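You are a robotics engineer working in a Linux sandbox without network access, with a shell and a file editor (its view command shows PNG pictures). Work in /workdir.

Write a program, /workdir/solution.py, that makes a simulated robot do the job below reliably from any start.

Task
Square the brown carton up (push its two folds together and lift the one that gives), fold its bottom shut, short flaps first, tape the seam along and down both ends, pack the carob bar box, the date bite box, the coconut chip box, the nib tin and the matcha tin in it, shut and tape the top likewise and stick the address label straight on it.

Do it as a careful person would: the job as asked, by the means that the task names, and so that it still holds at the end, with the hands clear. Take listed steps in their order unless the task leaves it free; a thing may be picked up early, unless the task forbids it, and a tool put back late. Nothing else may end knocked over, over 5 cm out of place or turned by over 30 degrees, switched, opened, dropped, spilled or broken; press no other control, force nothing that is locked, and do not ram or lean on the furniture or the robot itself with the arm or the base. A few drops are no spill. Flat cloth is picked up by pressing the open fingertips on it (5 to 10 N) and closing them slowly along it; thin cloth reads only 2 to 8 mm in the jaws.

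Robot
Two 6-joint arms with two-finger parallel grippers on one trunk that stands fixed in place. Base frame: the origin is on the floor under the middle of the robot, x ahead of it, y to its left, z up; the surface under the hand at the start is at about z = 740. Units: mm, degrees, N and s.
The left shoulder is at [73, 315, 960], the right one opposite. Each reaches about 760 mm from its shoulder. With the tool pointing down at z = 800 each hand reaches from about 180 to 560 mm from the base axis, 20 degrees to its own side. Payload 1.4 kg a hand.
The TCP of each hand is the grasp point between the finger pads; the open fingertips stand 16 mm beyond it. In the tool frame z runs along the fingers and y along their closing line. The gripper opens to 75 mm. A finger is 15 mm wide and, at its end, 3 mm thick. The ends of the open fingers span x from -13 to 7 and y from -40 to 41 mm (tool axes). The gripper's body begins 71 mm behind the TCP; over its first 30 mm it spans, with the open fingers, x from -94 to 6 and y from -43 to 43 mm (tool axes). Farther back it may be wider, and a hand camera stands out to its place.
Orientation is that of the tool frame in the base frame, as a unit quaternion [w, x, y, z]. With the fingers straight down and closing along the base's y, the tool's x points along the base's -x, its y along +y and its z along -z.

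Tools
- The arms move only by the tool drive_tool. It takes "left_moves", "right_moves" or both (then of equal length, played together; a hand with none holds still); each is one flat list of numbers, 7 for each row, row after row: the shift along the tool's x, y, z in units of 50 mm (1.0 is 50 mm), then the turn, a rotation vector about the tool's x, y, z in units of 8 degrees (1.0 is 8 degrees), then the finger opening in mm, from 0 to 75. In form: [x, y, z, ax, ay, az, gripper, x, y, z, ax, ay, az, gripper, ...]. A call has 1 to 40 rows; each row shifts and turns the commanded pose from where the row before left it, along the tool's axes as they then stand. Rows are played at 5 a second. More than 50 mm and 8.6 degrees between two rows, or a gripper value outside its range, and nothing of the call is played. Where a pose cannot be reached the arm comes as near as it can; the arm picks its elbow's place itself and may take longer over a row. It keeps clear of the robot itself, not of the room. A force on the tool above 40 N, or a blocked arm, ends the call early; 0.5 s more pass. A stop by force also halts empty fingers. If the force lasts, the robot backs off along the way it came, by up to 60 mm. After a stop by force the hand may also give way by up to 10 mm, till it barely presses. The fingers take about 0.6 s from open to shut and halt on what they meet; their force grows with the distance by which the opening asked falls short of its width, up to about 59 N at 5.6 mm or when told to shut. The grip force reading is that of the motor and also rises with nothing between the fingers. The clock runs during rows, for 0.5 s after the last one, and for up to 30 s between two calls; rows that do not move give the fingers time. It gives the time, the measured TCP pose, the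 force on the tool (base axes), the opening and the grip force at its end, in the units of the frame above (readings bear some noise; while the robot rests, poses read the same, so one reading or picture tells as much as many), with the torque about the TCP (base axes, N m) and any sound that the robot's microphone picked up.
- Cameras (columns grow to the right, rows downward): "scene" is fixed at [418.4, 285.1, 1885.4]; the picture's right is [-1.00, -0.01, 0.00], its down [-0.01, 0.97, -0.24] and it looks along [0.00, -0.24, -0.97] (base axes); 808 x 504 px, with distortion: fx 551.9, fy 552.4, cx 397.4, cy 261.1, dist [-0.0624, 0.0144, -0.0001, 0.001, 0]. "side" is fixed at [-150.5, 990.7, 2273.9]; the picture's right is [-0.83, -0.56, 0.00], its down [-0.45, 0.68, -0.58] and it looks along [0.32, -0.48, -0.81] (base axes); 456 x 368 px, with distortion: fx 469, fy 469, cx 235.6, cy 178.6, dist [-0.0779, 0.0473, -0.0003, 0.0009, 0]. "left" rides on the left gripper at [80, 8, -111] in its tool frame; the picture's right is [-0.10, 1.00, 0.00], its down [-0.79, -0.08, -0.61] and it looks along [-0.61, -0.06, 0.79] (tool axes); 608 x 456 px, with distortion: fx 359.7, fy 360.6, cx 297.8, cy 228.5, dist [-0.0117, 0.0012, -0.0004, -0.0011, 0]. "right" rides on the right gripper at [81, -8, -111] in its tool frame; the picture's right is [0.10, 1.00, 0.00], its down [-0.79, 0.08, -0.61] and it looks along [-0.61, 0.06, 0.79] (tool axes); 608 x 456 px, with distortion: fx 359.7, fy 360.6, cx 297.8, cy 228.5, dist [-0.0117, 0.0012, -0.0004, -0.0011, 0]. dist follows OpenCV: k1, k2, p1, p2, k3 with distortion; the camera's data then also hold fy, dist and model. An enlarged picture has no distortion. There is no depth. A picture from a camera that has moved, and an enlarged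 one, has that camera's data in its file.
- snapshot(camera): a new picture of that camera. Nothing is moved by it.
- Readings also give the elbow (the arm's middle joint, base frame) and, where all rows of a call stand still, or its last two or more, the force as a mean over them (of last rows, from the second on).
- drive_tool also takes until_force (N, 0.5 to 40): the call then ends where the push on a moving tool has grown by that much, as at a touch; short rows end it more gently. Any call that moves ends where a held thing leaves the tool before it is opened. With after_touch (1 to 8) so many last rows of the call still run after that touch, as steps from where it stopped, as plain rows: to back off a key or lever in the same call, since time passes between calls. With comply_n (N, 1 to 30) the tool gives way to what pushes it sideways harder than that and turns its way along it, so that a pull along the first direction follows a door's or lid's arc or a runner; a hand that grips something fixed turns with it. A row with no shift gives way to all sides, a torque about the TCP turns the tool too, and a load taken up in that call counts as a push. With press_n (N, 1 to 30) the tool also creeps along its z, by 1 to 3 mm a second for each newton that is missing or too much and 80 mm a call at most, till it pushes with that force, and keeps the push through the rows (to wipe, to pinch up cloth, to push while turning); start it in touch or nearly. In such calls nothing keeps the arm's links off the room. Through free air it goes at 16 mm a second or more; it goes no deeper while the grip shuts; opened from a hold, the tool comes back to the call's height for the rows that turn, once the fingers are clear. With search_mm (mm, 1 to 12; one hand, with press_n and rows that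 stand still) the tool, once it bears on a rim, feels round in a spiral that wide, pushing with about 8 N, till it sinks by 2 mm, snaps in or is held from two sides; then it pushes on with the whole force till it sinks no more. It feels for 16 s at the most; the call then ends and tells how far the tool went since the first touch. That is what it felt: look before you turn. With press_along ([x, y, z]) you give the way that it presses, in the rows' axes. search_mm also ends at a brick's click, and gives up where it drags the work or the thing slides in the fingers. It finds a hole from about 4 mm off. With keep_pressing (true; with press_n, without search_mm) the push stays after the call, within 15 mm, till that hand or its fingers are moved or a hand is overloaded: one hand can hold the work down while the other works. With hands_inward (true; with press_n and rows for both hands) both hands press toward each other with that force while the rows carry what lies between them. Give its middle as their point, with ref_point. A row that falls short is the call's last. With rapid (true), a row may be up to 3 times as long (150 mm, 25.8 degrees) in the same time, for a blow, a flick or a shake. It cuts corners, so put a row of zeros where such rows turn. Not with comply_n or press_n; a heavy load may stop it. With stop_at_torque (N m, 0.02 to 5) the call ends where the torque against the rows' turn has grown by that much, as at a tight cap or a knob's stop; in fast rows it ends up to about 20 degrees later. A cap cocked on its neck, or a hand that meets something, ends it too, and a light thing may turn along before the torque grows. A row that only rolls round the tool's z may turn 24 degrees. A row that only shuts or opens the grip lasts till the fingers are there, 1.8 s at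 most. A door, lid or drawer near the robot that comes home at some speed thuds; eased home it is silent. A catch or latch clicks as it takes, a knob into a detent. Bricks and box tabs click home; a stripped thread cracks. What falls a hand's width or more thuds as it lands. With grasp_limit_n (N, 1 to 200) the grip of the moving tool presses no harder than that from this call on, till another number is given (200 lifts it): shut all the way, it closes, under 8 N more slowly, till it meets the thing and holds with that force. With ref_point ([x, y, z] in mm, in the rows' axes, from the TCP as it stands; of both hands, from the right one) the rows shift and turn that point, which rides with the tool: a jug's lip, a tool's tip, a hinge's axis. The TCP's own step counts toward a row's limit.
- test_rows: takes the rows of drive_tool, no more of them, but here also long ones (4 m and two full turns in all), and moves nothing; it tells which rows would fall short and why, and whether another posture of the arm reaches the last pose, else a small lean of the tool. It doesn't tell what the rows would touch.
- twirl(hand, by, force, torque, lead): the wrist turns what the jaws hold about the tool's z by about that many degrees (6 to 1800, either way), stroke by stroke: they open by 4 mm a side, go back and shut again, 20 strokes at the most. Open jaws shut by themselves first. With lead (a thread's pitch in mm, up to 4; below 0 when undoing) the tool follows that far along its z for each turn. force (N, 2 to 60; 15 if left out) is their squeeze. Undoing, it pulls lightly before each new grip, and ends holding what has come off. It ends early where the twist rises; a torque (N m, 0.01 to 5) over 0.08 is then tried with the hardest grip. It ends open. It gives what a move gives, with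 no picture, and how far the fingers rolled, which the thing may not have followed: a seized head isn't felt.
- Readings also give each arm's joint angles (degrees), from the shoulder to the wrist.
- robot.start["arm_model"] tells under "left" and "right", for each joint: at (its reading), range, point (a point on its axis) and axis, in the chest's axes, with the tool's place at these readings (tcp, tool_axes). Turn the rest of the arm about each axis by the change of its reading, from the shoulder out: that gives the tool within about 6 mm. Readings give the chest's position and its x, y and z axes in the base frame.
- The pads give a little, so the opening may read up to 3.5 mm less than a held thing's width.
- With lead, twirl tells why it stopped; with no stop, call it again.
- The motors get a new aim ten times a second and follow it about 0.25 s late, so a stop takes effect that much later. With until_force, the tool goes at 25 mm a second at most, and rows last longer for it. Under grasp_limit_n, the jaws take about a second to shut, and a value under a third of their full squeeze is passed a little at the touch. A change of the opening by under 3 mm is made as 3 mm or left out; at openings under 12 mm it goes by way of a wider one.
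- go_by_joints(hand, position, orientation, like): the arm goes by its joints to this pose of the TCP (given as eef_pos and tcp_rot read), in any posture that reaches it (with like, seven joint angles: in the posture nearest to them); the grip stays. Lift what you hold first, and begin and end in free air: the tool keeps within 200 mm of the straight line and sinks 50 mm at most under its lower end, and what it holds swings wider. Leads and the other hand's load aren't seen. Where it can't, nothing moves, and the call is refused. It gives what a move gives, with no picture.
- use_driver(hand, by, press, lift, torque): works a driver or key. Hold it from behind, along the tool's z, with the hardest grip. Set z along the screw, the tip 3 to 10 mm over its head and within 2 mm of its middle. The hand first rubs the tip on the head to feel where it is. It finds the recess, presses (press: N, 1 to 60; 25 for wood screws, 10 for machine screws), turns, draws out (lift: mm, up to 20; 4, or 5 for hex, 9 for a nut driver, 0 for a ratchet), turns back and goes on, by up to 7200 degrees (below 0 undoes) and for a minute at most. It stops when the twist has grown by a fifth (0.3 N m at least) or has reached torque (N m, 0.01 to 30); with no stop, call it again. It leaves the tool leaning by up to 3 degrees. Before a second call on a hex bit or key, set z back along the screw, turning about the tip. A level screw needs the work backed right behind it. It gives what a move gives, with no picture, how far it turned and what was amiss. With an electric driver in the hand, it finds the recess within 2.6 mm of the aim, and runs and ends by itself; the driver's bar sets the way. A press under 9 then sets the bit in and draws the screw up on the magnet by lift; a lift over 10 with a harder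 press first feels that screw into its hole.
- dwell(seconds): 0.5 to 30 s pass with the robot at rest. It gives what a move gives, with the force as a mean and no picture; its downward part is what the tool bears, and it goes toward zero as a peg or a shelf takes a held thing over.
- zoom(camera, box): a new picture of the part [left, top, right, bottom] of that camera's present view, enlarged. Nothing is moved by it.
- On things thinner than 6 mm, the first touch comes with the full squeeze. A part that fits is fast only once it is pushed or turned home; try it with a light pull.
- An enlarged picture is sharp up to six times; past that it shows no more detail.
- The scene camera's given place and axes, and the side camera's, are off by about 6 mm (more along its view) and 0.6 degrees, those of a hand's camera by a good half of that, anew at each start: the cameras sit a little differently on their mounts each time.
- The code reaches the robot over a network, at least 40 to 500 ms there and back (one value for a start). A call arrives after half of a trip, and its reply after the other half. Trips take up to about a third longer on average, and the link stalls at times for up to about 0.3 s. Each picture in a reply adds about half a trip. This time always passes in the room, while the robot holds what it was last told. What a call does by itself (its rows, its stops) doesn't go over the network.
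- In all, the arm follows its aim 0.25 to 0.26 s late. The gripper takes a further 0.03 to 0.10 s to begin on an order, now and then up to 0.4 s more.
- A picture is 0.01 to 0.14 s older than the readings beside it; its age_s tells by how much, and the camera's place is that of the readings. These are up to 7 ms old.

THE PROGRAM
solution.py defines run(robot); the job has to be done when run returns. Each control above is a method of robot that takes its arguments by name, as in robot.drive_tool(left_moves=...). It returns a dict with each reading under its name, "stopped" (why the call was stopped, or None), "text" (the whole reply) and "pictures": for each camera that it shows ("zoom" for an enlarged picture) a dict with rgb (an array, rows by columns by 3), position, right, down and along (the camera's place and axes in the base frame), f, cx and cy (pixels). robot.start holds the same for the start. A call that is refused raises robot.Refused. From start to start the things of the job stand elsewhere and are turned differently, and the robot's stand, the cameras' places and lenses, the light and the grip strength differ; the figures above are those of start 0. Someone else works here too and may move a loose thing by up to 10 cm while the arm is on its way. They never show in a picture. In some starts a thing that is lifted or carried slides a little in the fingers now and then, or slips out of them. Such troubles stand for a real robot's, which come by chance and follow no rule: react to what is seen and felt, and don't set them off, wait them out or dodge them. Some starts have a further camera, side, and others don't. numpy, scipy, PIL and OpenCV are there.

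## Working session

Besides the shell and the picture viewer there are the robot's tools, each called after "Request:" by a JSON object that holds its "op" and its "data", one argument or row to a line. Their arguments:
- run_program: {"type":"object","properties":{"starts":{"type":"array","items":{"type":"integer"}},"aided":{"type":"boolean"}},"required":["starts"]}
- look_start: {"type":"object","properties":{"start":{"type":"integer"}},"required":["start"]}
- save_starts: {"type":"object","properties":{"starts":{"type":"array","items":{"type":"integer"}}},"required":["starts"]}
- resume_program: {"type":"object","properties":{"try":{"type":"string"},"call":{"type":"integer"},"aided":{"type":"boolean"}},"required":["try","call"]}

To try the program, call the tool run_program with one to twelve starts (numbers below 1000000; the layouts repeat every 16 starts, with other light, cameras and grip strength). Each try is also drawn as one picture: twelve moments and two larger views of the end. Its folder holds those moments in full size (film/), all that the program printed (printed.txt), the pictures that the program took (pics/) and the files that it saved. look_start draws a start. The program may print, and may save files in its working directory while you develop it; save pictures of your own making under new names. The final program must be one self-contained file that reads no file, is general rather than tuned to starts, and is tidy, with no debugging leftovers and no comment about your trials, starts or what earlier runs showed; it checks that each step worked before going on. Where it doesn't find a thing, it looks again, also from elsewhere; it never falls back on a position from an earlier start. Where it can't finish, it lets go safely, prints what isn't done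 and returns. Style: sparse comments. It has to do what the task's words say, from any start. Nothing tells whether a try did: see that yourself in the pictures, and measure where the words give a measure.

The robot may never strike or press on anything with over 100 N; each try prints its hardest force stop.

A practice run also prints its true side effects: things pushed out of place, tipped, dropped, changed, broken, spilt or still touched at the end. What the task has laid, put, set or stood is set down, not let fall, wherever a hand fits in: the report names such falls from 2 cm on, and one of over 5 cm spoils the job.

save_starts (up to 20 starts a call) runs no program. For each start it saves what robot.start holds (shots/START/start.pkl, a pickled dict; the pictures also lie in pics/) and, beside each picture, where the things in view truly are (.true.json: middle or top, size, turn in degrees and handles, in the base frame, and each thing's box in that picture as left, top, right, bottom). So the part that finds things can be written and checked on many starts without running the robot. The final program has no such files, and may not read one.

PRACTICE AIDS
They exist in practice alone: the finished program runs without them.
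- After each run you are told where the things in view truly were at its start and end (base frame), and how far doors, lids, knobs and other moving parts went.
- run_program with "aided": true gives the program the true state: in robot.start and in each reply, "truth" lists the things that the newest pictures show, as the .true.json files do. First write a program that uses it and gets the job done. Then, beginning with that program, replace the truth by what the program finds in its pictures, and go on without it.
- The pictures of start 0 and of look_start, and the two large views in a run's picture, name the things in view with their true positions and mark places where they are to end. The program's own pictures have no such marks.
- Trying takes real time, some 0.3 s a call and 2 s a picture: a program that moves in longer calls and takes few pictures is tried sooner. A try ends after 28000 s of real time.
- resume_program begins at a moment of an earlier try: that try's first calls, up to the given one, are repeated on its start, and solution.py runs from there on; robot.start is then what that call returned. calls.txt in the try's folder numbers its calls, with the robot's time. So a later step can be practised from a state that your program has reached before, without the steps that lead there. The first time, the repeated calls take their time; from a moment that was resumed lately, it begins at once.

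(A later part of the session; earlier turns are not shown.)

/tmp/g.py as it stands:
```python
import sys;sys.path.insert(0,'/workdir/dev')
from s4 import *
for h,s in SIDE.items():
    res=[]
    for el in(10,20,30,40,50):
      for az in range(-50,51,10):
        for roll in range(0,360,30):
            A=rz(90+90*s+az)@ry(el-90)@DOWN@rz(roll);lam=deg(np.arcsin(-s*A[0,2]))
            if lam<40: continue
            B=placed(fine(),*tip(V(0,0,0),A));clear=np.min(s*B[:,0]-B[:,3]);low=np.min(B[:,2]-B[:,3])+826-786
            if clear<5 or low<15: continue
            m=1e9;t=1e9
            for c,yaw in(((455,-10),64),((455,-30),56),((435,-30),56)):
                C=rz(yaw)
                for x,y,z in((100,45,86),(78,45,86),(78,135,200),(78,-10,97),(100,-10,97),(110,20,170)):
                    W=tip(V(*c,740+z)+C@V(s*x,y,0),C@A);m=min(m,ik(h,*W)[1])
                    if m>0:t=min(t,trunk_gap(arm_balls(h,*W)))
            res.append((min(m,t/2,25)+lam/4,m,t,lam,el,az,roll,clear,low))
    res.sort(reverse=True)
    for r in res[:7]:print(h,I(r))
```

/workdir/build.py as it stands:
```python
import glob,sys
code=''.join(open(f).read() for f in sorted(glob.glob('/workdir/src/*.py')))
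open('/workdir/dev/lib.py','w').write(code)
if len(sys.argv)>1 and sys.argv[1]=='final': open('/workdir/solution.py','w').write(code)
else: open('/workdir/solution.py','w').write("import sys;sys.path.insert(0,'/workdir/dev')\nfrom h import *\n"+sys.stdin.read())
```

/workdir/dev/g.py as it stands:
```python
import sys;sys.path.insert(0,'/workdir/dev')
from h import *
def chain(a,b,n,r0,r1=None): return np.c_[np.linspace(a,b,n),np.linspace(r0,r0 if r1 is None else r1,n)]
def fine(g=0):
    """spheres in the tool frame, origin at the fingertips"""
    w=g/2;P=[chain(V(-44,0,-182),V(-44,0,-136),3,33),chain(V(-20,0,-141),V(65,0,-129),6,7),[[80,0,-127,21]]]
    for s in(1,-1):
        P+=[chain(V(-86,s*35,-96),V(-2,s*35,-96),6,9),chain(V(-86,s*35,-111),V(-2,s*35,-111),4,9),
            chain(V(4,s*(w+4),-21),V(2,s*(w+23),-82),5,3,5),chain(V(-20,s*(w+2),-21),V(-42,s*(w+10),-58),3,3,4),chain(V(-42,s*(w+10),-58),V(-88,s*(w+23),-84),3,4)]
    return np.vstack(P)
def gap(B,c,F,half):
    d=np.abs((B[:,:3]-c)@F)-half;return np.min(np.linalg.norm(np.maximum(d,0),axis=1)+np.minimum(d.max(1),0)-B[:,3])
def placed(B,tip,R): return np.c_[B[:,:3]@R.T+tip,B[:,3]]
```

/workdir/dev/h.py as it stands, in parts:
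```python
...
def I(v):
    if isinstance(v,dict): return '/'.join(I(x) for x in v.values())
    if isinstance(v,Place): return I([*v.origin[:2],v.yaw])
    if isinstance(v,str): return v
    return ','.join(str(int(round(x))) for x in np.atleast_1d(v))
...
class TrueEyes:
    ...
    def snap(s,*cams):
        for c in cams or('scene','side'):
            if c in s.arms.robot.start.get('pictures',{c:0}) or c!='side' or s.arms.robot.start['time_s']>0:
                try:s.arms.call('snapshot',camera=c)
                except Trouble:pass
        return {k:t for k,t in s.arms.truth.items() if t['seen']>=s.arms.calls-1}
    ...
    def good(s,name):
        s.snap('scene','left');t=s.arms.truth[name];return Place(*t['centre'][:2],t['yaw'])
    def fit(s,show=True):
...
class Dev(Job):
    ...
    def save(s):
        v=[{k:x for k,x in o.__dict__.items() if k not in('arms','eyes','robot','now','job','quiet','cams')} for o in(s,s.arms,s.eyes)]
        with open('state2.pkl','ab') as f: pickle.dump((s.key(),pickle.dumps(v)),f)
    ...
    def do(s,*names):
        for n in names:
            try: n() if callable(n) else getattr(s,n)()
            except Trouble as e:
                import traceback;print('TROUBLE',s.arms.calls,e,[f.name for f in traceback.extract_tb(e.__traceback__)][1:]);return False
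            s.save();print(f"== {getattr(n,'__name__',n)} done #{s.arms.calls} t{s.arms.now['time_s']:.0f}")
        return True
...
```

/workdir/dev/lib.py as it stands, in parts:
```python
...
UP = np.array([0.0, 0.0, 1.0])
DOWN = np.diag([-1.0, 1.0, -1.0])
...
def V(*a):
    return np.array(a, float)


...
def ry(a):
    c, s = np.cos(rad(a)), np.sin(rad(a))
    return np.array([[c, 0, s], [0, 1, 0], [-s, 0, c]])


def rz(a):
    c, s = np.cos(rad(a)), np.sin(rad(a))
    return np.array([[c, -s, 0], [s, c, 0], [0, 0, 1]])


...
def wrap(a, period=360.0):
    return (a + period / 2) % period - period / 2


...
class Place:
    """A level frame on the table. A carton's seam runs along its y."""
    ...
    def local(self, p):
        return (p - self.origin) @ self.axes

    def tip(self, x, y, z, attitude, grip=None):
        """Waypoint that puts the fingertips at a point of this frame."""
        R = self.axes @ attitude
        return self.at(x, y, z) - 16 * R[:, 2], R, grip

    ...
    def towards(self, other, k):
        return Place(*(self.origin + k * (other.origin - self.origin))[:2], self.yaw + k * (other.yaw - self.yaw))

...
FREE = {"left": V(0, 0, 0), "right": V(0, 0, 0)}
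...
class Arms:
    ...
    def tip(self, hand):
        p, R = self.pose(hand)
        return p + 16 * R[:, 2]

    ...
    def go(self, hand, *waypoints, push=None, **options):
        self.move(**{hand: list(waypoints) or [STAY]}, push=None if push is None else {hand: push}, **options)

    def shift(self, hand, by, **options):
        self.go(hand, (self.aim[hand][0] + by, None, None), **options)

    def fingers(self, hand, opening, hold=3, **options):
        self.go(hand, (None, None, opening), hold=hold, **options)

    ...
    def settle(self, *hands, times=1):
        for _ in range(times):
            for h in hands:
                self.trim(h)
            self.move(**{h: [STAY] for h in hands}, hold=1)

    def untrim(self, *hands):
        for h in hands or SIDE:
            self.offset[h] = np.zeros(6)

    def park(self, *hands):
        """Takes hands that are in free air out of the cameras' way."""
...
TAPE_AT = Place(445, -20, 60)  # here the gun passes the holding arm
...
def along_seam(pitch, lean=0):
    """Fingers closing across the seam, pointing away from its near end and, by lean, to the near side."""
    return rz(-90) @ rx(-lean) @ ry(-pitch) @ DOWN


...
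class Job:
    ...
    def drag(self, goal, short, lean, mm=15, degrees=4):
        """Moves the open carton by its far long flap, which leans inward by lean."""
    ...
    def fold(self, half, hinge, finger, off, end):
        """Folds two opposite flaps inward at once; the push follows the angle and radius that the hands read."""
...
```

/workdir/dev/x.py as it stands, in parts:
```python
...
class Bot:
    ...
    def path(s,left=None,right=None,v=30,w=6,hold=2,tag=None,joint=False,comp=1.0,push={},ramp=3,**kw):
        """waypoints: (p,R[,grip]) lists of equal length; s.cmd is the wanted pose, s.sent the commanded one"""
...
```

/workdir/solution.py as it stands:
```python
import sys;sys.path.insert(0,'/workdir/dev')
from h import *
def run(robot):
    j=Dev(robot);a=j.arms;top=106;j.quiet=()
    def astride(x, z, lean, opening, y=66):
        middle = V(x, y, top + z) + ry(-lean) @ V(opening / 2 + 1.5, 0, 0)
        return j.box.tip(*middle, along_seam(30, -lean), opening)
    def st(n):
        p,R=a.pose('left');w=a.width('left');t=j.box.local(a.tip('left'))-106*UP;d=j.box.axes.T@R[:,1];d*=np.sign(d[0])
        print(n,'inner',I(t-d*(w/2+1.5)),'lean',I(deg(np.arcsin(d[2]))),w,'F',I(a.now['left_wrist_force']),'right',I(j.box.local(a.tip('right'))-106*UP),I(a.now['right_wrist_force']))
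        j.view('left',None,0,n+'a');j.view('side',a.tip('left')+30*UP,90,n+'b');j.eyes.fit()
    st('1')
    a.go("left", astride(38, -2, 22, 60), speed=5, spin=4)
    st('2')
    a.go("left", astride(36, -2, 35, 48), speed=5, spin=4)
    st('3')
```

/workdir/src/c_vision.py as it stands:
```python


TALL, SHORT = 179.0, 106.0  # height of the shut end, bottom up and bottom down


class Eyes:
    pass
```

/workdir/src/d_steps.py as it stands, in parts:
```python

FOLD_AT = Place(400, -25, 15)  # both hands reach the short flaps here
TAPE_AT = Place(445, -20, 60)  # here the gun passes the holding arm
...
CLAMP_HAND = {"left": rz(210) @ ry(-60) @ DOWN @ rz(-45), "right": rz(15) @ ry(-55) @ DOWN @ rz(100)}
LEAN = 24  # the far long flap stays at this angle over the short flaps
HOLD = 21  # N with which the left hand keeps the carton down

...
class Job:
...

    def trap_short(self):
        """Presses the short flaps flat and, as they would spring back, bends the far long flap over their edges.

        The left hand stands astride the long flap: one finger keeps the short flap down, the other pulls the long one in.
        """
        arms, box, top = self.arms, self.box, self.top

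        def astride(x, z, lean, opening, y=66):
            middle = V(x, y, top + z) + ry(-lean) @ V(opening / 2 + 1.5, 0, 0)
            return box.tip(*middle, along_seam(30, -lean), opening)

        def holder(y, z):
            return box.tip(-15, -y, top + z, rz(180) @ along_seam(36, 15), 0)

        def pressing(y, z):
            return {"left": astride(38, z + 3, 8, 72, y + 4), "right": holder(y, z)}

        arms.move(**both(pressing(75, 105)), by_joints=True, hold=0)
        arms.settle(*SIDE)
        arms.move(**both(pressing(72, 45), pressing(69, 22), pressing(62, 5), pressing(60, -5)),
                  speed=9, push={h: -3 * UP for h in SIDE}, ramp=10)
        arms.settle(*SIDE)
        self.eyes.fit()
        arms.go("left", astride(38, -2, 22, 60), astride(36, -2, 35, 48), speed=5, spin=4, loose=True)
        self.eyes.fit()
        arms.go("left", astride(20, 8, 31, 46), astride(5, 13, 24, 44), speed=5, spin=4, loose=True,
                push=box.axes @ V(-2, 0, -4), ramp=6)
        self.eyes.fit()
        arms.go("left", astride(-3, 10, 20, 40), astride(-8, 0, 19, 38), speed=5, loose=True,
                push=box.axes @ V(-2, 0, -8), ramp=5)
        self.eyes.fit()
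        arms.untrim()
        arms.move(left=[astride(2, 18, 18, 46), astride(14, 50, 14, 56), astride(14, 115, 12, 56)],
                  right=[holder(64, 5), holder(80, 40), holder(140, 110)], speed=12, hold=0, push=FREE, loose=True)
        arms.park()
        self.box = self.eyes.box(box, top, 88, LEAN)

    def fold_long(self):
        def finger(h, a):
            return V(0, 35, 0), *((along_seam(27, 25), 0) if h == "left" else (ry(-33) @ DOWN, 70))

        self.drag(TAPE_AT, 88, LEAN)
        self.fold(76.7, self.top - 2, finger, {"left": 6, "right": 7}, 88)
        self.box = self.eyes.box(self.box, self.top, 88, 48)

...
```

View /workdir/pics/m.png

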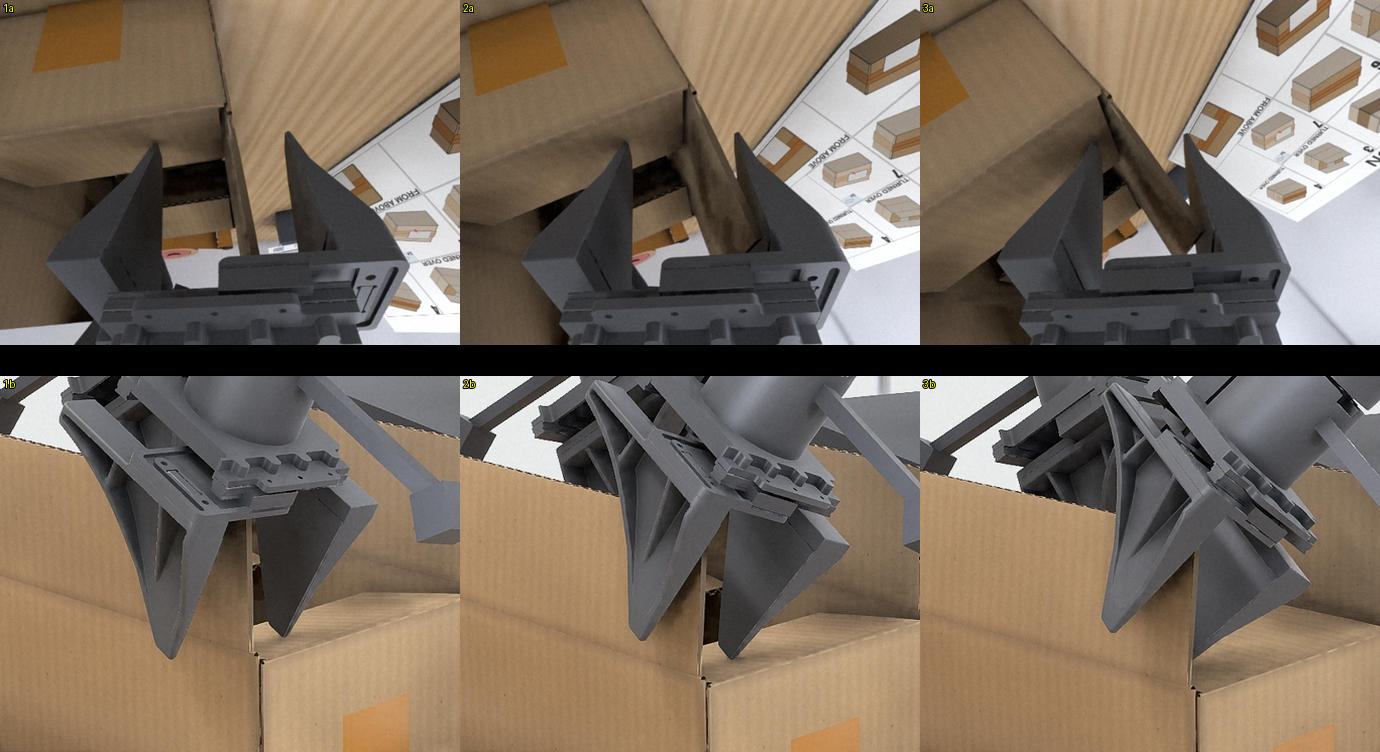

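```bash
cd /workdir; grep -h "fold" runs/066*/printed.txt runs/066*/log.txt 2>/dev/null | head -40; grep -h "fold" runs/081*/log.txt | head
```

```text
#51 fold 14 12/13 2,0/2,0
#52 fold 26 20/17 3,1/3,1
#53 fold 31 22/22 4,2/4,1
#54 fold 36 26/31 5,3/5,2
#55 fold 40 31/35 7,4/5,2
#56 fold 45 39/43 7,5/5,3
#57 fold 53 51/52 7,5/5,3
#58 fold 65 66/66 6,5/4,2
#59 fold 80 79/77 6,5/3,2
#60 fold 91 92/90 5,5/3,1
#61 fold 104 104/102 4,4/3,0
#62 fold 116 111/111 4,2/3,-1
#63 fold 125 120/123 5,0/3,-1
#64 fold 134 137/132 4,-2/3,-1
#65 fold 146 141/142 4,-2/3,-1
#66 fold 155 149/151 5,-3/3,-1
== fold_short done #70 t121
#83 fold 14 10/9 2,0/2,0
#84 fold 23 14/13 3,1/4,2
#85 fold 27 19/15 5,1/6,3
#86 fold 29 22/20 6,1/7,4
#87 fold 34 25/23 7,2/9,4
#88 fold 37 27/25 8,2/11,6
#89 fold 39 28/27 10,2/13,6
#90 fold 41 30/30 12,3/15,6
#91 fold 44 32/31 14,3/17,6
#92 fold 45 35/33 15,3/17,6
#93 fold 47 56/52 12,1/15,6
#94 fold 66 74/77 10,0/12,6
#95 fold 88 90/92 9,0/11,6
== fold_long done #99 t164
#240 fold 14 13/12 2,0/2,0
#241 fold 26 21/16 2,0/3,1
#242 fold 30 23/23 3,1/4,2
#243 fold 37 28/32 5,3/5,2
#244 fold 42 33/39 6,4/4,2
#245 fold 47 39/45 7,5/4,3
#246 fold 53 49/52 7,5/4,3
#247 fold 63 61/62 7,5/4,2
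#248 fold 75 74/72 6,5/3,2
#249 fold 86 85/83 6,4/4,1
```

```bash
cd /workdir; python build.py <<'E'
def run(robot):
    j=Dev(robot);j.quiet=('box',)
    j.box=j.eyes.box(0,0,0,0)
    note=j.note
    def n2(*a):
        if a[0]=='fold':
            T=j.eyes.snap();a=a+('true',[T[k]['now'] if k in T else -99 for k in('back top flap','front top flap')],j.box.axes.T@j.arms.now['left_wrist_force'],j.box.axes.T@j.arms.now['right_wrist_force'])
        note(*a)
    j.note=n2
    def finger(h, a):
        return V(0, 35, 0), *((along_seam(27, 25), 0) if h == "left" else (ry(-33) @ DOWN, 70))
    j.do(lambda:j.drag(TAPE_AT,0,0),lambda:j.fold(76.7, j.top - 2, finger, {"left": 6, "right": 7}, 88))
    j.quiet=();j.eyes.fit()
E
```

```text
(no output)
```

Request:
{"op": "resume_program", "data": {
  "try": "078_start9",
  "call": 236,
  "aided": true
}}

```text
start 9: the program crashed; ended at 382 s after 2 calls; force stops 0; side effects: none; picture: runs/089_start9/film.png
truly, at the start (base frame, mm): brown carton middle [396.0, -24.0, 742.0], turned -99.0 degrees; carob bar box middle [319.0, 270.0, 764.0], turned -92.0 degrees; brown carton inside top [352.0, -18.0, 818.0], turned -99.0 degrees; date bite box middle [399.0, 267.0, 766.0], turned -92.0 degrees; coconut chip box middle [474.0, 265.0, 766.0], turned -92.0 degrees; nib tin middle [547.0, 308.0, 767.0], turned -92.0 degrees; matcha tin middle [544.0, 218.0, 767.0], turned -92.0 degrees; address label middle [749.0, -386.0, 815.0], turned -64.0 degrees; brown carton front bottom flap middle [308.0, -11.0, 742.0], turned to 0.0 degrees (shut 90.0, open 0.0); brown carton left bottom flap middle [317.0, 23.0, 748.0], turned to 0.0 degrees (shut 90.0, open 0.0); brown carton back bottom flap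 middle [285.0, -159.0, 751.0], turned to 0.0 degrees (shut 90.0, open 0.0); brown carton left wall middle [401.0, 10.0, 748.0], turned to 2.0 degrees (shut 90.0, open 0.0); brown carton back wall middle [373.0, -172.0, 751.0], turned to 178.0 degrees (shut 90.0, open 0.0); brown carton front top flap middle [484.0, -38.0, 742.0], turned to 0.0 degrees (shut 90.0, open 0.0); brown carton left top flap middle [485.0, -3.0, 748.0], turned to 0.0 degrees (shut 90.0, open 0.0); brown carton back top flap middle [461.0, -186.0, 751.0], turned to 0.0 degrees (shut 90.0, open 0.0)
truly, at the end (base frame, mm): brown carton middle [331.0, -51.0, 792.0], turned 109.0 degrees; carob bar box middle [319.0, 270.0, 764.0], turned -92.0 degrees; brown carton inside top [404.0, -26.0, 748.0], turned 109.0 degrees; date bite box middle [399.0, 267.0, 766.0], turned -92.0 degrees; coconut chip box middle [474.0, 265.0, 766.0], turned -92.0 degrees; nib tin middle [547.0, 308.0, 767.0], turned -92.0 degrees; matcha tin middle [544.0, 218.0, 767.0], turned -92.0 degrees; address label middle [749.0, -386.0, 815.0], turned -64.0 degrees; brown carton left top flap middle [440.0, -130.0, 877.0], turned to 1.3 degrees (shut 90.0, open 0.0); red tape gun middle [453.0, -453.0, 777.0], turned 41.0 degrees; brown carton right top flap middle [367.0, 80.0, 877.0], turned to 1.2 degrees (shut 90.0, open 0.0); snack board middle [429.0, 266.0, 744.0], turned -92.0 degrees; tape gun board middle [451.0, -444.0, 744.0], turned -77.0 degrees; brown carton front top flap middle [332.0, -51.0, 881.0], turned to 1.2 degrees (shut 90.0, open 0.0); brown carton left wall middle [440.0, -131.0, 792.0], turned to 89.6 degrees (shut 90.0, open 0.0); brown carton right wall middle [367.0, 80.0, 792.0], turned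 to 89.6 degrees (shut 90.0, open 0.0)
truly, parts that move: brown carton front bottom flap turns from 90 (shut) to 0 (open) degrees: 0 at the start, 0 to 0 on the way, 0 at the end; brown carton left bottom flap turns from 90 (shut) to 0 (open) degrees: 0 at the start, 0 to 0 on the way, 0 at the end; brown carton back bottom flap turns from 90 (shut) to 0 (open) degrees: 0 at the start, 0 to 0 on the way, 0 at the end; brown carton left wall turns from 90 (shut) to 0 (open) degrees: 2 at the start, 2 to 89.6 on the way, 89.6 at the end; brown carton back wall turns from 90 (shut) to 0 (open) degrees: 178 at the start, 178 to 178 on the way, 178 at the end; brown carton front top flap turns from 90 (shut) to 0 (open) degrees: 0 at the start, 0 to 1.2 on the way, 1.2 at the end; brown carton left top flap turns from 90 (shut) to 0 (open) degrees: 0 at the start, 0 to 1.3 on the way, 1.3 at the end; brown carton back top flap turns from 90 (shut) to 0 (open) degrees: 0 at the start, 0 to 0 on the way, 0 at the end
resumed at 235 err 0.0
Traceback (most recent call last):
  File "solution.py", line 14, in run
    j.do(lambda:j.drag(TAPE_AT,0,0),lambda:j.fold(76.7, j.top - 2, finger, {"left": 6, "right": 7}, 88))
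    ~~~~^^^^^^^^^^^^^^^^^^^^^^^^^^^^^^^^^^^^^^^^^^^^^^^^^^^^^^^^^^^^^^^^^^^^^^^^^^^^^^^^^^^^^^^^^^^^^^^^
  File "/workdir/dev/h.py", line 88, in do
    try: n() if callable(n) else getattr(s,n)()
         ~^^
  File "solution.py", line 14, in <lambda>
    j.do(lambda:j.drag(TAPE_AT,0,0),lambda:j.fold(76.7, j.top - 2, finger, {"left": 6, "right": 7}, 88))
                ~~~~~~^^^^^^^^^^^^^
  File "/workdir/dev/lib.py", line 506, in drag
    arms.go("left", self.box.tip(*spot + ry(-lean) @ V(0, 35, 55), A, 70), by_joints=True, hold=0)
    ~~~~~~~^^^^^^^^^^^^^^^^^^^^^^^^^^^^^^^^^^^^^^^^^^^^^^^^^^^^^^^^^^^^^^^^^^^^^^^^^^^^^^^^^^^^^^^
  File "/workdir/dev/lib.py", line 278, in go
    self.move(**{hand: list(waypoints) or [STAY]}, push=None if push is None else {hand: push}, **options)
    ~~~~~~~~~^^^^^^^^^^^^^^^^^^^^^^^^^^^^^^^^^^^^^^^^^^^^^^^^^^^^^^^^^^^^^^^^^^^^^^^^^^^^^^^^^^^^^^^^^^^^^
  File "/workdir/dev/h.py", line 30, in move
    s.job.save();super().move(left,right,**kw);s.job.save()
    ~~~~~~~~~~^^
  File "/workdir/dev/h.py", line 82, in save
    with open('state2.pkl','ab') as f: pickle.dump((s.key(),pickle.dumps(v)),f)
                                                            ~~~~~~~~~~~~^^^
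AttributeError: Can't get local object 'run.<locals>.n2'
```

```bash
cd /workdir; sed -i "s/'now','job','quiet','cams')/'now','job','quiet','cams','note')/" dev/h.py; grep -c "'note')" dev/h.py
```

```text
1
```

Request:
{"op": "resume_program", "data": {
  "try": "078_start9",
  "call": 236,
  "aided": true
}}

```text
start 9: the program ran to its end; ended at 430 s after 56 calls; force stops 0; side effects: none; picture: runs/090_start9/film.png
truly, at the start (base frame, mm): brown carton middle [396.0, -24.0, 742.0], turned -99.0 degrees; carob bar box middle [319.0, 270.0, 764.0], turned -92.0 degrees; brown carton inside top [352.0, -18.0, 818.0], turned -99.0 degrees; date bite box middle [399.0, 267.0, 766.0], turned -92.0 degrees; coconut chip box middle [474.0, 265.0, 766.0], turned -92.0 degrees; nib tin middle [547.0, 308.0, 767.0], turned -92.0 degrees; matcha tin middle [544.0, 218.0, 767.0], turned -92.0 degrees; address label middle [749.0, -386.0, 815.0], turned -64.0 degrees; brown carton front bottom flap middle [308.0, -11.0, 742.0], turned to 0.0 degrees (shut 90.0, open 0.0); brown carton left bottom flap middle [317.0, 23.0, 748.0], turned to 0.0 degrees (shut 90.0, open 0.0); brown carton back bottom flap middle [285.0, -159.0, 751.0], turned to 0.0 degrees (shut 90.0, open 0.0); brown carton left wall middle [401.0, 10.0, 748.0], turned to 2.0 degrees (shut 90.0, open 0.0); brown carton back wall middle [373.0, -172.0, 751.0], turned to 178.0 degrees (shut 90.0, open 0.0); brown carton front top flap middle [484.0, -38.0, 742.0], turned to 0.0 degrees (shut 90.0, open 0.0); brown carton left top flap middle [485.0, -3.0, 748.0], turned to 0.0 degrees (shut 90.0, open 0.0); brown carton back top flap middle [461.0, -186.0, 751.0],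 turned to 0.0 degrees (shut 90.0, open 0.0)
truly, at the end (base frame, mm): brown carton middle [419.0, -84.0, 792.0], turned 152.0 degrees; carob bar box middle [319.0, 270.0, 764.0], turned -92.0 degrees; brown carton inside top [455.0, -16.0, 748.0], turned 152.0 degrees; date bite box middle [399.0, 267.0, 766.0], turned -92.0 degrees; coconut chip box middle [474.0, 265.0, 766.0], turned -92.0 degrees; nib tin middle [547.0, 308.0, 767.0], turned -92.0 degrees; matcha tin middle [544.0, 218.0, 767.0], turned -92.0 degrees; address label middle [749.0, -386.0, 815.0], turned -64.0 degrees; red tape gun middle [453.0, -453.0, 777.0], turned 41.0 degrees; snack board middle [429.0, 266.0, 744.0], turned -92.0 degrees; tape gun board middle [451.0, -444.0, 744.0], turned -77.0 degrees; brown carton right top flap middle [356.0, 35.0, 877.0], turned to 1.2 degrees (shut 90.0, open 0.0); brown carton front top flap middle [432.0, -59.0, 868.0], turned to 48.3 degrees (shut 90.0, open 0.0); brown carton right wall middle [356.0, 36.0, 792.0], turned to 89.6 degrees (shut 90.0, open 0.0); brown carton back top flap middle [477.0, 27.0, 868.0], turned to 48.6 degrees (shut 90.0, open 0.0); brown carton left top flap middle [553.0, -68.0, 877.0], turned to 1.2 degrees (shut 90.0, open 0.0)
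truly, parts that move: brown carton front bottom flap turns from 90 (shut) to 0 (open) degrees: 0 at the start, 0 to 90.2 on the way, 90.1 at the end; brown carton left bottom flap turns from 90 (shut) to 0 (open) degrees: 0 at the start, 0 to 0 on the way, 0 at the end; brown carton back bottom flap turns from 90 (shut) to 0 (open) degrees: 0 at the start, 0 to 90.2 on the way, 90.2 at the end; brown carton left wall turns from 90 (shut) to 0 (open) degrees: 2 at the start, 2 to 89.6 on the way, 89.6 at the end; brown carton back wall turns from 90 (shut) to 0 (open) degrees: 178 at the start, 90.4 to 178 on the way, 90.4 at the end; brown carton front top flap turns from 90 (shut) to 0 (open) degrees: 0 at the start, 0 to 95.4 on the way, 48.3 at the end; brown carton left top flap turns from 90 (shut) to 0 (open) degrees: 0 at the start, 0 to 1.3 on the way, 1.2 at the end; brown carton back top flap turns from 90 (shut) to 0 (open) degrees: 0 at the start, -0.5 to 95.9 on the way, 48.6 at the end
resumed at 235 err 0.0
== <lambda> done #248 t401
#255 fold 14 10/8 2,0/3,0 true 4,6 5,-8,0 -8,3,-2
#258 fold 22 13/11 4,0/4,2 true 6,8 6,-5,2 -11,3,-2
#261 fold 25 16/15 5,0/6,3 true 9,11 6,-6,2 -11,2,-1
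#264 fold 29 19/19 6,0/8,3 true 12,14 8,-6,3 -11,2,-1
#267 fold 33 24/24 7,0/9,4 true 17,20 9,-4,5 -12,2,1
#270 fold 38 32/31 8,0/10,4 true 26,26 8,-1,6 -12,3,1
#273 fold 45 47/41 7,0/10,4 true 42,35 6,1,7 -11,2,3
#276 fold 55 56/54 6,0/9,4 true 53,48 4,0,8 -10,2,3
#279 fold 68 68/68 5,-1/9,3 true 66,63 2,1,8 -8,1,7
#282 fold 82 82/85 5,-1/7,2 true 82,82 1,0,8 -1,0,8
#285 fold 94 95/96 4,-1/6,2 true 96,95 1,1,8 -1,0,9
== <lambda> done #289 t430
#291 box 455,-16,792 62 top 0,0,100 bt49 ft48 lt1 rt1 rw90
```

```bash
cd /workdir; grep -v "fold " runs/066*/printed.txt | head -20; for r in 062 063 064 065; do echo $r; grep -h "box " runs/$r*/printed.txt | cut -c1-120| tail -4; done; grep -h "box " runs/079*/printed.txt | cut -c1-120
```

```text
#3 span -361,186 254
#5 flat 396,-24,-9
#7 gun 451,-451,23 0
== survey done #7 t2
#17 flat 401,-25,-5
== lay_out done #17 t18
#28 square -12 5 2,-1 14
#37 box 406,-48,819 -4 top 100,-6,0 bb0 lb0 rb-0 rt-0 rw92
== square done #37 t64
#41 flap 3
#48 box 380,-31,865 17 top -1,0,-100 fb0 lb0 rb-0 lw90 rw90
== stand done #48 t89
#70 box 380,-30,865 17 top 0,-1,-100 fb0 lb83 rb81 rt-0 lw90
== fold_short done #70 t121
#80 box 447,-17,866 60 top 0,0,-100 bb0 fb0 lb83 ft1 lw87
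#99 box 453,-19,866 62 top 1,0,-100 bb46 fb46 lb87 ft-1 lw89
== fold_long done #99 t164
062
063
064
065
#244 box 341,57,792 106 top 0,1,100 fb90 bt-0 ft1 lt1 rt-1
#255 box 408,-20,792 17 top 0,0,100 bt-0 lt1 rt-1 lw90 rw90
#272 box 384,-11,793 1 top 0,0,100 fb90 lb90 rb90 bt-0 ft0 lt99 rt97 lw90 rw90
#276 box 399,-22,792 10 top 0,0,100 fb90 lb90 bt-2 ft48 lt92 rt108 lw90 rw90
```

```bash
cd /workdir; python - <<'E'
import sys;sys.path.insert(0,'/workdir/dev')
from g import *
# bridge: tip toward +y, camera toward +y/up
for lean in(0,10):
  A=ry(-lean)@along_seam(-44)
  print('z',A[:,2],'x',A[:,0])
  B=placed(fine(0),V(-18,64,-4),A)
  print('near',I(gap(B,V(-76.7,0,36),np.eye(3),V(2,110,38))),'low',I(B[np.argmin(B[:,2]-B[:,3])]))
  for P in (Place(400,-25,15),Place(410,-25,30),Place(430,-20,45),TAPE_AT,Place(380,-25,15),Place(380,-25,30),Place(400,-25,45)):
    print(lean,P,[I(np.r_[ik('right',*P.tip(-18,64,top+z,A)[:2])[0],ik('right',*P.tip(-18,64,top+z,A)[:2])[1]]) for top,z in((106,-5),(179,90))],
      'L',[I(min(ik('left',*P.tip(*V(76.7,72,top-2)+ry(-l)@V(0,0,32),along_seam(48,-l))[:2])[1] for top in(106,179))) for l in(0,20,66)])
  for l in (0,12,20,28):
    L=placed(fine(0),V(76.7,72,-2)+ry(-l)@V(0,0,32),along_seam(48,-l))
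    print(l,I(np.min(np.linalg.norm(B[:,None,:3]-L[None,:,:3],axis=2)-B[:,None,3]-L[None,:,3])),end='; ')
  print()
E
```

```text
z [-0.   0.7 -0.7] x [-0.   0.7  0.7]
near 13 low 5,-58,-5,4
0 400,-25,15 ['27,37,105,26,47,107,11', '27,23,85,60,47,107,11'] L ['50', '49', '11']
0 410,-25,30 ['26,46,88,50,46,84,34', '26,36,65,83,46,84,5'] L ['55', '43', '16']
0 430,-20,45 ['25,61,60,77,49,64,11', '25,64,15,119,49,64,-31'] L ['48', '41', '29']
0 445,-20,60 ['25,84,15,109,55,46,-21', '25,67,15,127,55,46,-39'] L ['44', '45', '24']
0 380,-25,15 ['29,34,111,22,48,109,9', '29,19,91,57,48,109,9'] L ['51', '45', '8']
0 380,-25,30 ['28,41,98,44,46,87,31', '28,29,77,77,46,87,11'] L ['48', '37', '14']
0 400,-25,45 ['26,53,75,69,49,65,19', '26,47,48,102,49,65,-14'] L ['42', '37', '31']
0 51; 12 29; 20 23; 28 22; 
z [ 0.1  0.7 -0.7] x [-0.1  0.7  0.7]
near 0 low -41,-58,-9,4
10 400,-25,15 ['28,33,114,12,50,107,11', '28,17,95,47,50,107,11'] L ['50', '49', '11']
10 410,-25,30 ['26,41,98,35,45,84,34', '26,29,77,68,45,84,20'] L ['55', '43', '16']
10 430,-20,45 ['25,54,73,63,46,61,25', '25,48,45,97,46,61,-9'] L ['48', '41', '29']
10 445,-20,60 ['24,72,39,92,50,42,-4', '24,66,15,122,50,42,-34'] L ['44', '45', '24']
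10 380,-25,15 ['29,30,120,8,50,109,9', '29,13,100,44,50,109,9'] L ['51', '45', '8']
10 380,-25,30 ['28,36,107,29,46,87,31', '28,22,87,63,46,87,25'] L ['48', '37', '14']
10 400,-25,45 ['26,48,86,56,46,63,32', '26,38,63,88,46,63,0'] L ['42', '37', '31']
0 72; 12 45; 20 32; 28 27; 
```

```bash
cd /workdir; python - <<'E'
s=open('src/d_steps.py').read()
a=s.index('    def trap_short'); b=s.index('    def fold_long')
new='''    def trap_short(self):
        """Presses the short flaps flat and, as they would spring back, bends the far long flap over their edges."""
        arms, box, top = self.arms, self.box, self.top

        def bridge(z):
            return box.tip(-18, 63, top + z, rz(6) @ along_seam(-44), 0)

        def pinch(lean, r=34, opening=0, place=box):
            return place.tip(*V(76.7, 70, top - 2) + ry(-lean) @ V(0, 0, r), along_seam(48, -lean), opening)

        arms.go("right", bridge(105), by_joints=True, hold=0)
        arms.go("right", bridge(62), speed=15)
        arms.settle("right")
        arms.go("right", bridge(-4), speed=8, push=-5 * UP, ramp=9)
        arms.settle("right")
        self.eyes.fit()
        arms.go("left", pinch(0, 115, 60), by_joints=True, hold=0)
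        arms.go("left", pinch(0, opening=60), speed=12)
        arms.settle("left")
        arms.fingers("left", 0, grasp_limit_n=200)
        arms.go("left", pinch(13), pinch(26), spin=4)
        self.eyes.fit()
        arms.untrim("right")
        arms.go("right", bridge(40), speed=12, hold=0, push=FREE["right"])
        arms.shift("right", box.axes @ V(-10, -50, 70), hold=0)
        arms.park("right")
        self.eyes.fit()
        arms.go("left", *[pinch(lean) for lean in (40, 54, 68)], spin=4, hold=3)
        self.eyes.fit()
        arms.go("left", *[pinch(lean) for lean in (54, 38, LEAN)], spin=5, hold=0)
        arms.go("left", *[pinch(LEAN, place=box.towards(TAPE_AT, k)) for k in (0.25, 0.5, 0.75, 1)], speed=8, spin=3)
        arms.settle("left")
        self.eyes.fit()
        arms.fingers("left", 50)
        arms.untrim("left")
        arms.go("left", pinch(LEAN, 115, 50, TAPE_AT), speed=12, hold=0)
        arms.park("left")
        self.box = self.eyes.box(TAPE_AT, top, 88, LEAN)

'''
s=s[:a]+new+s[b:]
s=s.replace('LEAN = 24 ','LEAN = 20 ')
open('src/d_steps.py','w').write(s)
E
python build.py <<'E'
def run(robot):
    j=Dev(robot);j.quiet=()
    j.box=j.eyes.box(0,0,0,0)
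    j.do('trap_short','fold_long')
E
python -c "import solution"
```

```text
(no output)
```

Request:
{"op": "resume_program", "data": {
  "try": "081_start9",
  "call": 260,
  "aided": true
}}

```text
start 9: the program ran to its end; ended at 504 s after 69 calls; force stops 0; side effects: none; picture: runs/091_start9/film.png
truly, at the start (base frame, mm): brown carton middle [396.0, -24.0, 742.0], turned -99.0 degrees; carob bar box middle [319.0, 270.0, 764.0], turned -92.0 degrees; brown carton inside top [352.0, -18.0, 818.0], turned -99.0 degrees; date bite box middle [399.0, 267.0, 766.0], turned -92.0 degrees; coconut chip box middle [474.0, 265.0, 766.0], turned -92.0 degrees; nib tin middle [547.0, 308.0, 767.0], turned -92.0 degrees; matcha tin middle [544.0, 218.0, 767.0], turned -92.0 degrees; address label middle [749.0, -386.0, 815.0], turned -64.0 degrees; brown carton front bottom flap middle [308.0, -11.0, 742.0], turned to 0.0 degrees (shut 90.0, open 0.0); brown carton left bottom flap middle [317.0, 23.0, 748.0], turned to 0.0 degrees (shut 90.0, open 0.0); brown carton back bottom flap middle [285.0, -159.0, 751.0], turned to 0.0 degrees (shut 90.0, open 0.0); brown carton left wall middle [401.0, 10.0, 748.0], turned to 2.0 degrees (shut 90.0, open 0.0); brown carton back wall middle [373.0, -172.0, 751.0], turned to 178.0 degrees (shut 90.0, open 0.0); brown carton front top flap middle [484.0, -38.0, 742.0], turned to 0.0 degrees (shut 90.0, open 0.0); brown carton left top flap middle [485.0, -3.0, 748.0], turned to 0.0 degrees (shut 90.0, open 0.0); brown carton back top flap middle [461.0, -186.0, 751.0], turned to 0.0 degrees (shut 90.0, open 0.0)
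truly, at the end (base frame, mm): brown carton middle [418.0, -84.0, 792.0], turned 151.0 degrees; carob bar box middle [319.0, 270.0, 764.0], turned -92.0 degrees; brown carton inside top [455.0, -17.0, 748.0], turned 151.0 degrees; date bite box middle [399.0, 267.0, 766.0], turned -92.0 degrees; coconut chip box middle [474.0, 265.0, 766.0], turned -92.0 degrees; nib tin middle [547.0, 308.0, 767.0], turned -92.0 degrees; matcha tin middle [544.0, 218.0, 767.0], turned -92.0 degrees; address label middle [749.0, -386.0, 815.0], turned -64.0 degrees; red tape gun middle [453.0, -453.0, 777.0], turned 41.0 degrees; snack board middle [429.0, 266.0, 744.0], turned -92.0 degrees; tape gun board middle [451.0, -444.0, 744.0], turned -77.0 degrees; brown carton front top flap middle [431.0, -61.0, 871.0], turned to 43.9 degrees (shut 90.0, open 0.0); brown carton right top flap middle [390.0, 19.0, 841.0], turned to 86.8 degrees (shut 90.0, open 0.0); brown carton right wall middle [357.0, 37.0, 792.0], turned to 89.5 degrees (shut 90.0, open 0.0); brown carton back top flap middle [478.0, 28.0, 870.0], turned to 44.0 degrees (shut 90.0, open 0.0); brown carton left top flap middle [519.0, -53.0, 841.0], turned to 86.8 degrees (shut 90.0, open 0.0)
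truly, parts that move: brown carton front bottom flap turns from 90 (shut) to 0 (open) degrees: 0 at the start, 0 to 90.2 on the way, 90.1 at the end; brown carton left bottom flap turns from 90 (shut) to 0 (open) degrees: 0 at the start, 0 to 0 on the way, 0 at the end; brown carton back bottom flap turns from 90 (shut) to 0 (open) degrees: 0 at the start, 0 to 90.2 on the way, 90.1 at the end; brown carton left wall turns from 90 (shut) to 0 (open) degrees: 2 at the start, 2 to 89.6 on the way, 89.6 at the end; brown carton back wall turns from 90 (shut) to 0 (open) degrees: 178 at the start, 90.4 to 178 on the way, 90.5 at the end; brown carton front top flap turns from 90 (shut) to 0 (open) degrees: 0 at the start, -9.8 to 90.2 on the way, 43.9 at the end; brown carton left top flap turns from 90 (shut) to 0 (open) degrees: 0 at the start, 0 to 101.7 on the way, 86.8 at the end; brown carton back top flap turns from 90 (shut) to 0 (open) degrees: 0 at the start, -1.2 to 90.2 on the way, 44 at the end
resumed at 265 err 0.0
#267 box 403,-28,791 19 top 1,0,100 ft1 lt51 rt55 lw90 rw90
  ## 272 the right forearm leant on something, up to 4 N
#274 box 409,-40,792 19 top 0,0,100 bb90 fb90 rb90 bt-1 ft1 lt98 rt88 rw90
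  ## 275 the right forearm leant on something, up to 6 N
  ## 276 the right forearm leant on something, up to 6 N
  ## 277 the right forearm leant on something, up to 6 N
  ## 278 the right forearm leant on something, up to 7 N
  ## 279 the right forearm leant on something, up to 6 N
#281 box 411,-38,792 22 top 0,0,100 bb90 fb90 rb90 bt23 ft1 lt102 rt94 rw90
#287 box 409,-39,793 21 top -1,0,100 bb90 rb90 bt23 ft1 lt82 rt84 rw90
#290 box 402,-52,801 17 top -6,3,100 bb90 fb90 rb90 bt63 ft-10 rt88 rw90
#295 box 459,-25,793 61 top 0,-1,100 bb90 fb90 rb90 bt19 ft-1 lt80 rt82 rw90
#301 box 460,-25,792 61 top 0,0,100 fb90 bt19 ft-1 lt80 rt82 rw90
== trap_short done #301 t460
#312 box 451,-18,791 61 top 0,0,100 bt20 ft-1 lt81 rt83 rw90
#317 fold 14 17/14 1,0/1,0
#318 fold 28 19/20 2,0/2,2
#319 fold 33 21/22 4,1/4,4
#320 fold 35 22/25 6,1/5,4
#321 fold 36 24/27 8,1/7,5
#322 fold 38 28/30 10,1/8,5
#323 fold 42 41/33 10,1/9,6
#324 fold 47 59/41 6,1/10,5
#325 fold 55 61/53 4,1/10,5
#326 fold 67 67/67 4,1/9,3
#327 fold 81 78/81 4,1/8,2
#328 fold 92 89/92 4,1/8,0
#334 box 454,-17,791 61 top 1,1,100 bt44 ft44 lt87 rt87 rw90
== fold_long done #334 t504
```

```bash
cd /workdir; python - <<'E'
import sys;sys.path.insert(0,'/workdir/dev')
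from g import *
def att(pitch,row): return rz(-90)@rx(0)@ry(-pitch)@DOWN if row==0 else along_seam(pitch,-row)
# x,y,zbottom,pitch,lean(toward near=+)
items=[('carob',33,-30,8,14,13,50),('date',-33,-30,8,14,-13,48),('coco',-31,-28,44,14,-13,45),('nib',31,-56,40,24,13,54),('matcha',31,1,40,5,13,54)]
for n,x,y,z,p,l,w in items:
    A=along_seam(p,-l);B=placed(fine(w+8),V(x,y,z+12),A)
    lo=B[B[:,2]-B[:,3]<179]
    wall=B[B[:,2]-B[:,3]<100]
    print(n,'x',I([np.min(lo[:,0]-lo[:,3]),np.max(lo[:,0]+lo[:,3])]),'y',I([np.min(lo[:,1]-lo[:,3]),np.max(lo[:,1]+lo[:,3])]),'below rim y',I([np.min(wall[:,1]-wall[:,3]),np.max(wall[:,1]+wall[:,3])]))
for P in (FOLD_AT,Place(390,-5,18),Place(385,5,22),Place(390,0,35),Place(390,10,50),Place(424,-15,68)):
    out=[]
    for n,x,y,z,p,l,w in items:
        A=along_seam(p,-l)
        out.append(I([ik('left',*P.tip(x,y,z+12,A)[:2])[1],ik('left',*P.tip(x/2,y,110,along_seam(p,-l/2))[:2])[1],ik('left',*P.tip(0,-25,200,along_seam(16))[:2])[1]]))
    f=[min(ik(h,*P.tip(10,s*y,top+z,rz(90-90*s)@along_seam(27,-12*s))[:2])[1] for y,z in((140,102),(120,52),(60,-5)) for top in(106,179)) for h,s in SIDE.items()]
    br=min(ik('right',*P.tip(-18,60,top+z,rz(6)@along_seam(-44))[:2])[1] for top in(106,179) for z in(-4,105))
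    print(P,' | '.join(out),'fold',I(f),'bridge',I(br))
E
```

```text
carob x -45,71 y -99,99 below rim y -80,0
date x -70,44 y -99,99 below rim y -80,0
coco x -66,44 y -97,101 below rim y -52,-9
nib x -51,72 y -106,90 below rim y -72,-22
matcha x -46,70 y -85,113 below rim y -40,12
400,-25,15 41,24,3 | 24,15,3 | 21,16,3 | 50,36,3 | 33,19,3 fold 30,8 bridge 15
390,-5,18 54,37,16 | 39,28,16 | 34,28,16 | 63,49,16 | 43,27,16 fold 30,8 bridge 15
385,5,22 59,38,19 | 44,31,19 | 38,31,19 | 67,52,19 | 44,29,19 fold 30,5 bridge 10
390,0,35 52,36,18 | 45,32,18 | 41,33,18 | 61,49,18 | 39,25,18 fold 31,-20 bridge -11
390,10,50 52,36,20 | 53,36,20 | 47,36,20 | 62,50,20 | 35,25,20 fold 27,-35 bridge -35
424,-15,68 20,9,-3 | 30,14,-3 | 28,16,-3 | 29,22,-3 | 10,3,-3 fold 18,-83 bridge -48
```

```bash
cd /workdir; python - <<'E'
s=open('src/d_steps.py').read()
s=s.replace("FOLD_AT = Place(400, -25, 15)","FOLD_AT = Place(390, -8, 17)")
s=s.replace("return box.tip(-18, 63, top + z","return box.tip(-18, 59, top + z")
s=s.replace('''HOLD = 21 ''','''# Where each good goes in the carton (across, along, underside), and the hand's pitch as it takes and leaves it
STOW = {"carob bar box": (33, -30, 8, 14, 14), "date bite box": (-33, -30, 8, 14, 14),
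        "coconut chip box": (-31, -28, 44, 14, 14), "nib tin": (31, -57, 40, 20, 24), "matcha tin": (31, 1, 40, 16, 5)}
HOLD = 21 ''')
s+='''
    def pick(self, name):
        arms, A = self.arms, along_seam(STOW[name][3])
        width = GOODS[name][0][0]
        good = self.eyes.good(name)
        opening = min(75, width + 20)
        arms.go("left", good.tip(0, 0, 125, A, opening), by_joints=True, hold=0)
        arms.go("left", good.tip(0, 0, 70, A), speed=15)
        arms.settle("left")
        arms.go("left", good.tip(0, 0, 21, A), speed=9)
        arms.settle("left")
        arms.fingers("left", 0, hold=5, grasp_limit_n=11)
        self.note("width", arms.width("left"), width)
        arms.untrim("left")
        arms.go("left", good.tip(0, 0, 60, A), speed=8, hold=0)
        arms.go("left", good.tip(0, 0, 215, A), speed=20, hold=0)

    def stow(self, name):
        arms, box = self.arms, self.box
        x, y, z, _, pitch = STOW[name]
        lean = -13 * np.sign(x)

        def inside(k, up, opening=None):
            return box.tip(k * x, y + (1 - k) * (-26 - y) * 0.5, up, along_seam(pitch, k * lean), opening)

        arms.go("left", box.tip(0, -26, 215, along_seam(14)), speed=20, spin=4)
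        arms.settle("left")
        arms.go("left", inside(0.4, 135), inside(0.8, 105), speed=10, spin=4, hold=0)
        arms.go("left", inside(1, z + 48), speed=8, spin=4)
        arms.settle("left")
        arms.go("left", inside(1, z + 12), speed=6)
        self.note("stow", box.local(arms.tip("left")), arms.width("left"))
        self.eyes.good(name)
        arms.fingers("left", arms.width("left") + 11)
        arms.untrim("left")
        arms.go("left", inside(1, z + 55), inside(0.7, 115), inside(0.3, 150), inside(0, 205), speed=12, hold=0)

    def pack(self):
        self.drag(FOLD_AT, 0, 0)
        for name in GOODS:
            self.pick(name)
            self.stow(name)
            self.arms.park("left")
            self.box = self.eyes.box(self.box, self.top, 0, 0)
            self.eyes.good(name)
'''
open('src/d_steps.py','w').write(s)
s=open('src/c_vision.py').read()
s=s.replace('''

class Eyes''','''
# Width, length and height of the goods, and their hues
GOODS = {"carob bar box": ((50, 120, 32), 285), "date bite box": ((48, 95, 36), 28), "coconut chip box": ((45, 90, 36), 185),
         "nib tin": ((54, 54, 38), 355), "matcha tin": ((54, 54, 38), 110)}


class Eyes''')
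open('src/c_vision.py','w').write(s)
s=open('dev/h.py').read()
s=s.replace("""t=s.arms.truth[name];return Place(*t['centre'][:2],t['yaw'])""","""t=s.arms.truth[name];p=Place(*t['centre'][:2],wrap(t['yaw']+90,180) if 'box' in name else 88)
        s.note(name,s.arms.job.box.local(V(*t['centre'])),wrap(t['yaw']+90-s.arms.job.box.yaw,180),t.get('tilt',0),'old'*(t['seen']<s.arms.calls-1));return p""")
open('dev/h.py','w').write(s)
E
python build.py <<'E'
def run(robot):
    j=Dev(robot);j.quiet=()
    j.box=j.eyes.box(0,0,0,0)
    j.do('pack')
E
python -c "
from solution import *
print(along_seam(14,13)[:,2], along_seam(14,-13)[:,2])"; python - <<'E'
import json
print([ (t['name'],t.get('size')) for t in json.load(open('/workdir/shots/9/pics/000_scene.true.json'))][:8]) if 0 else 0
E
```

```text
[-0.2 -0.2 -0.9] [ 0.2 -0.2 -0.9]
```

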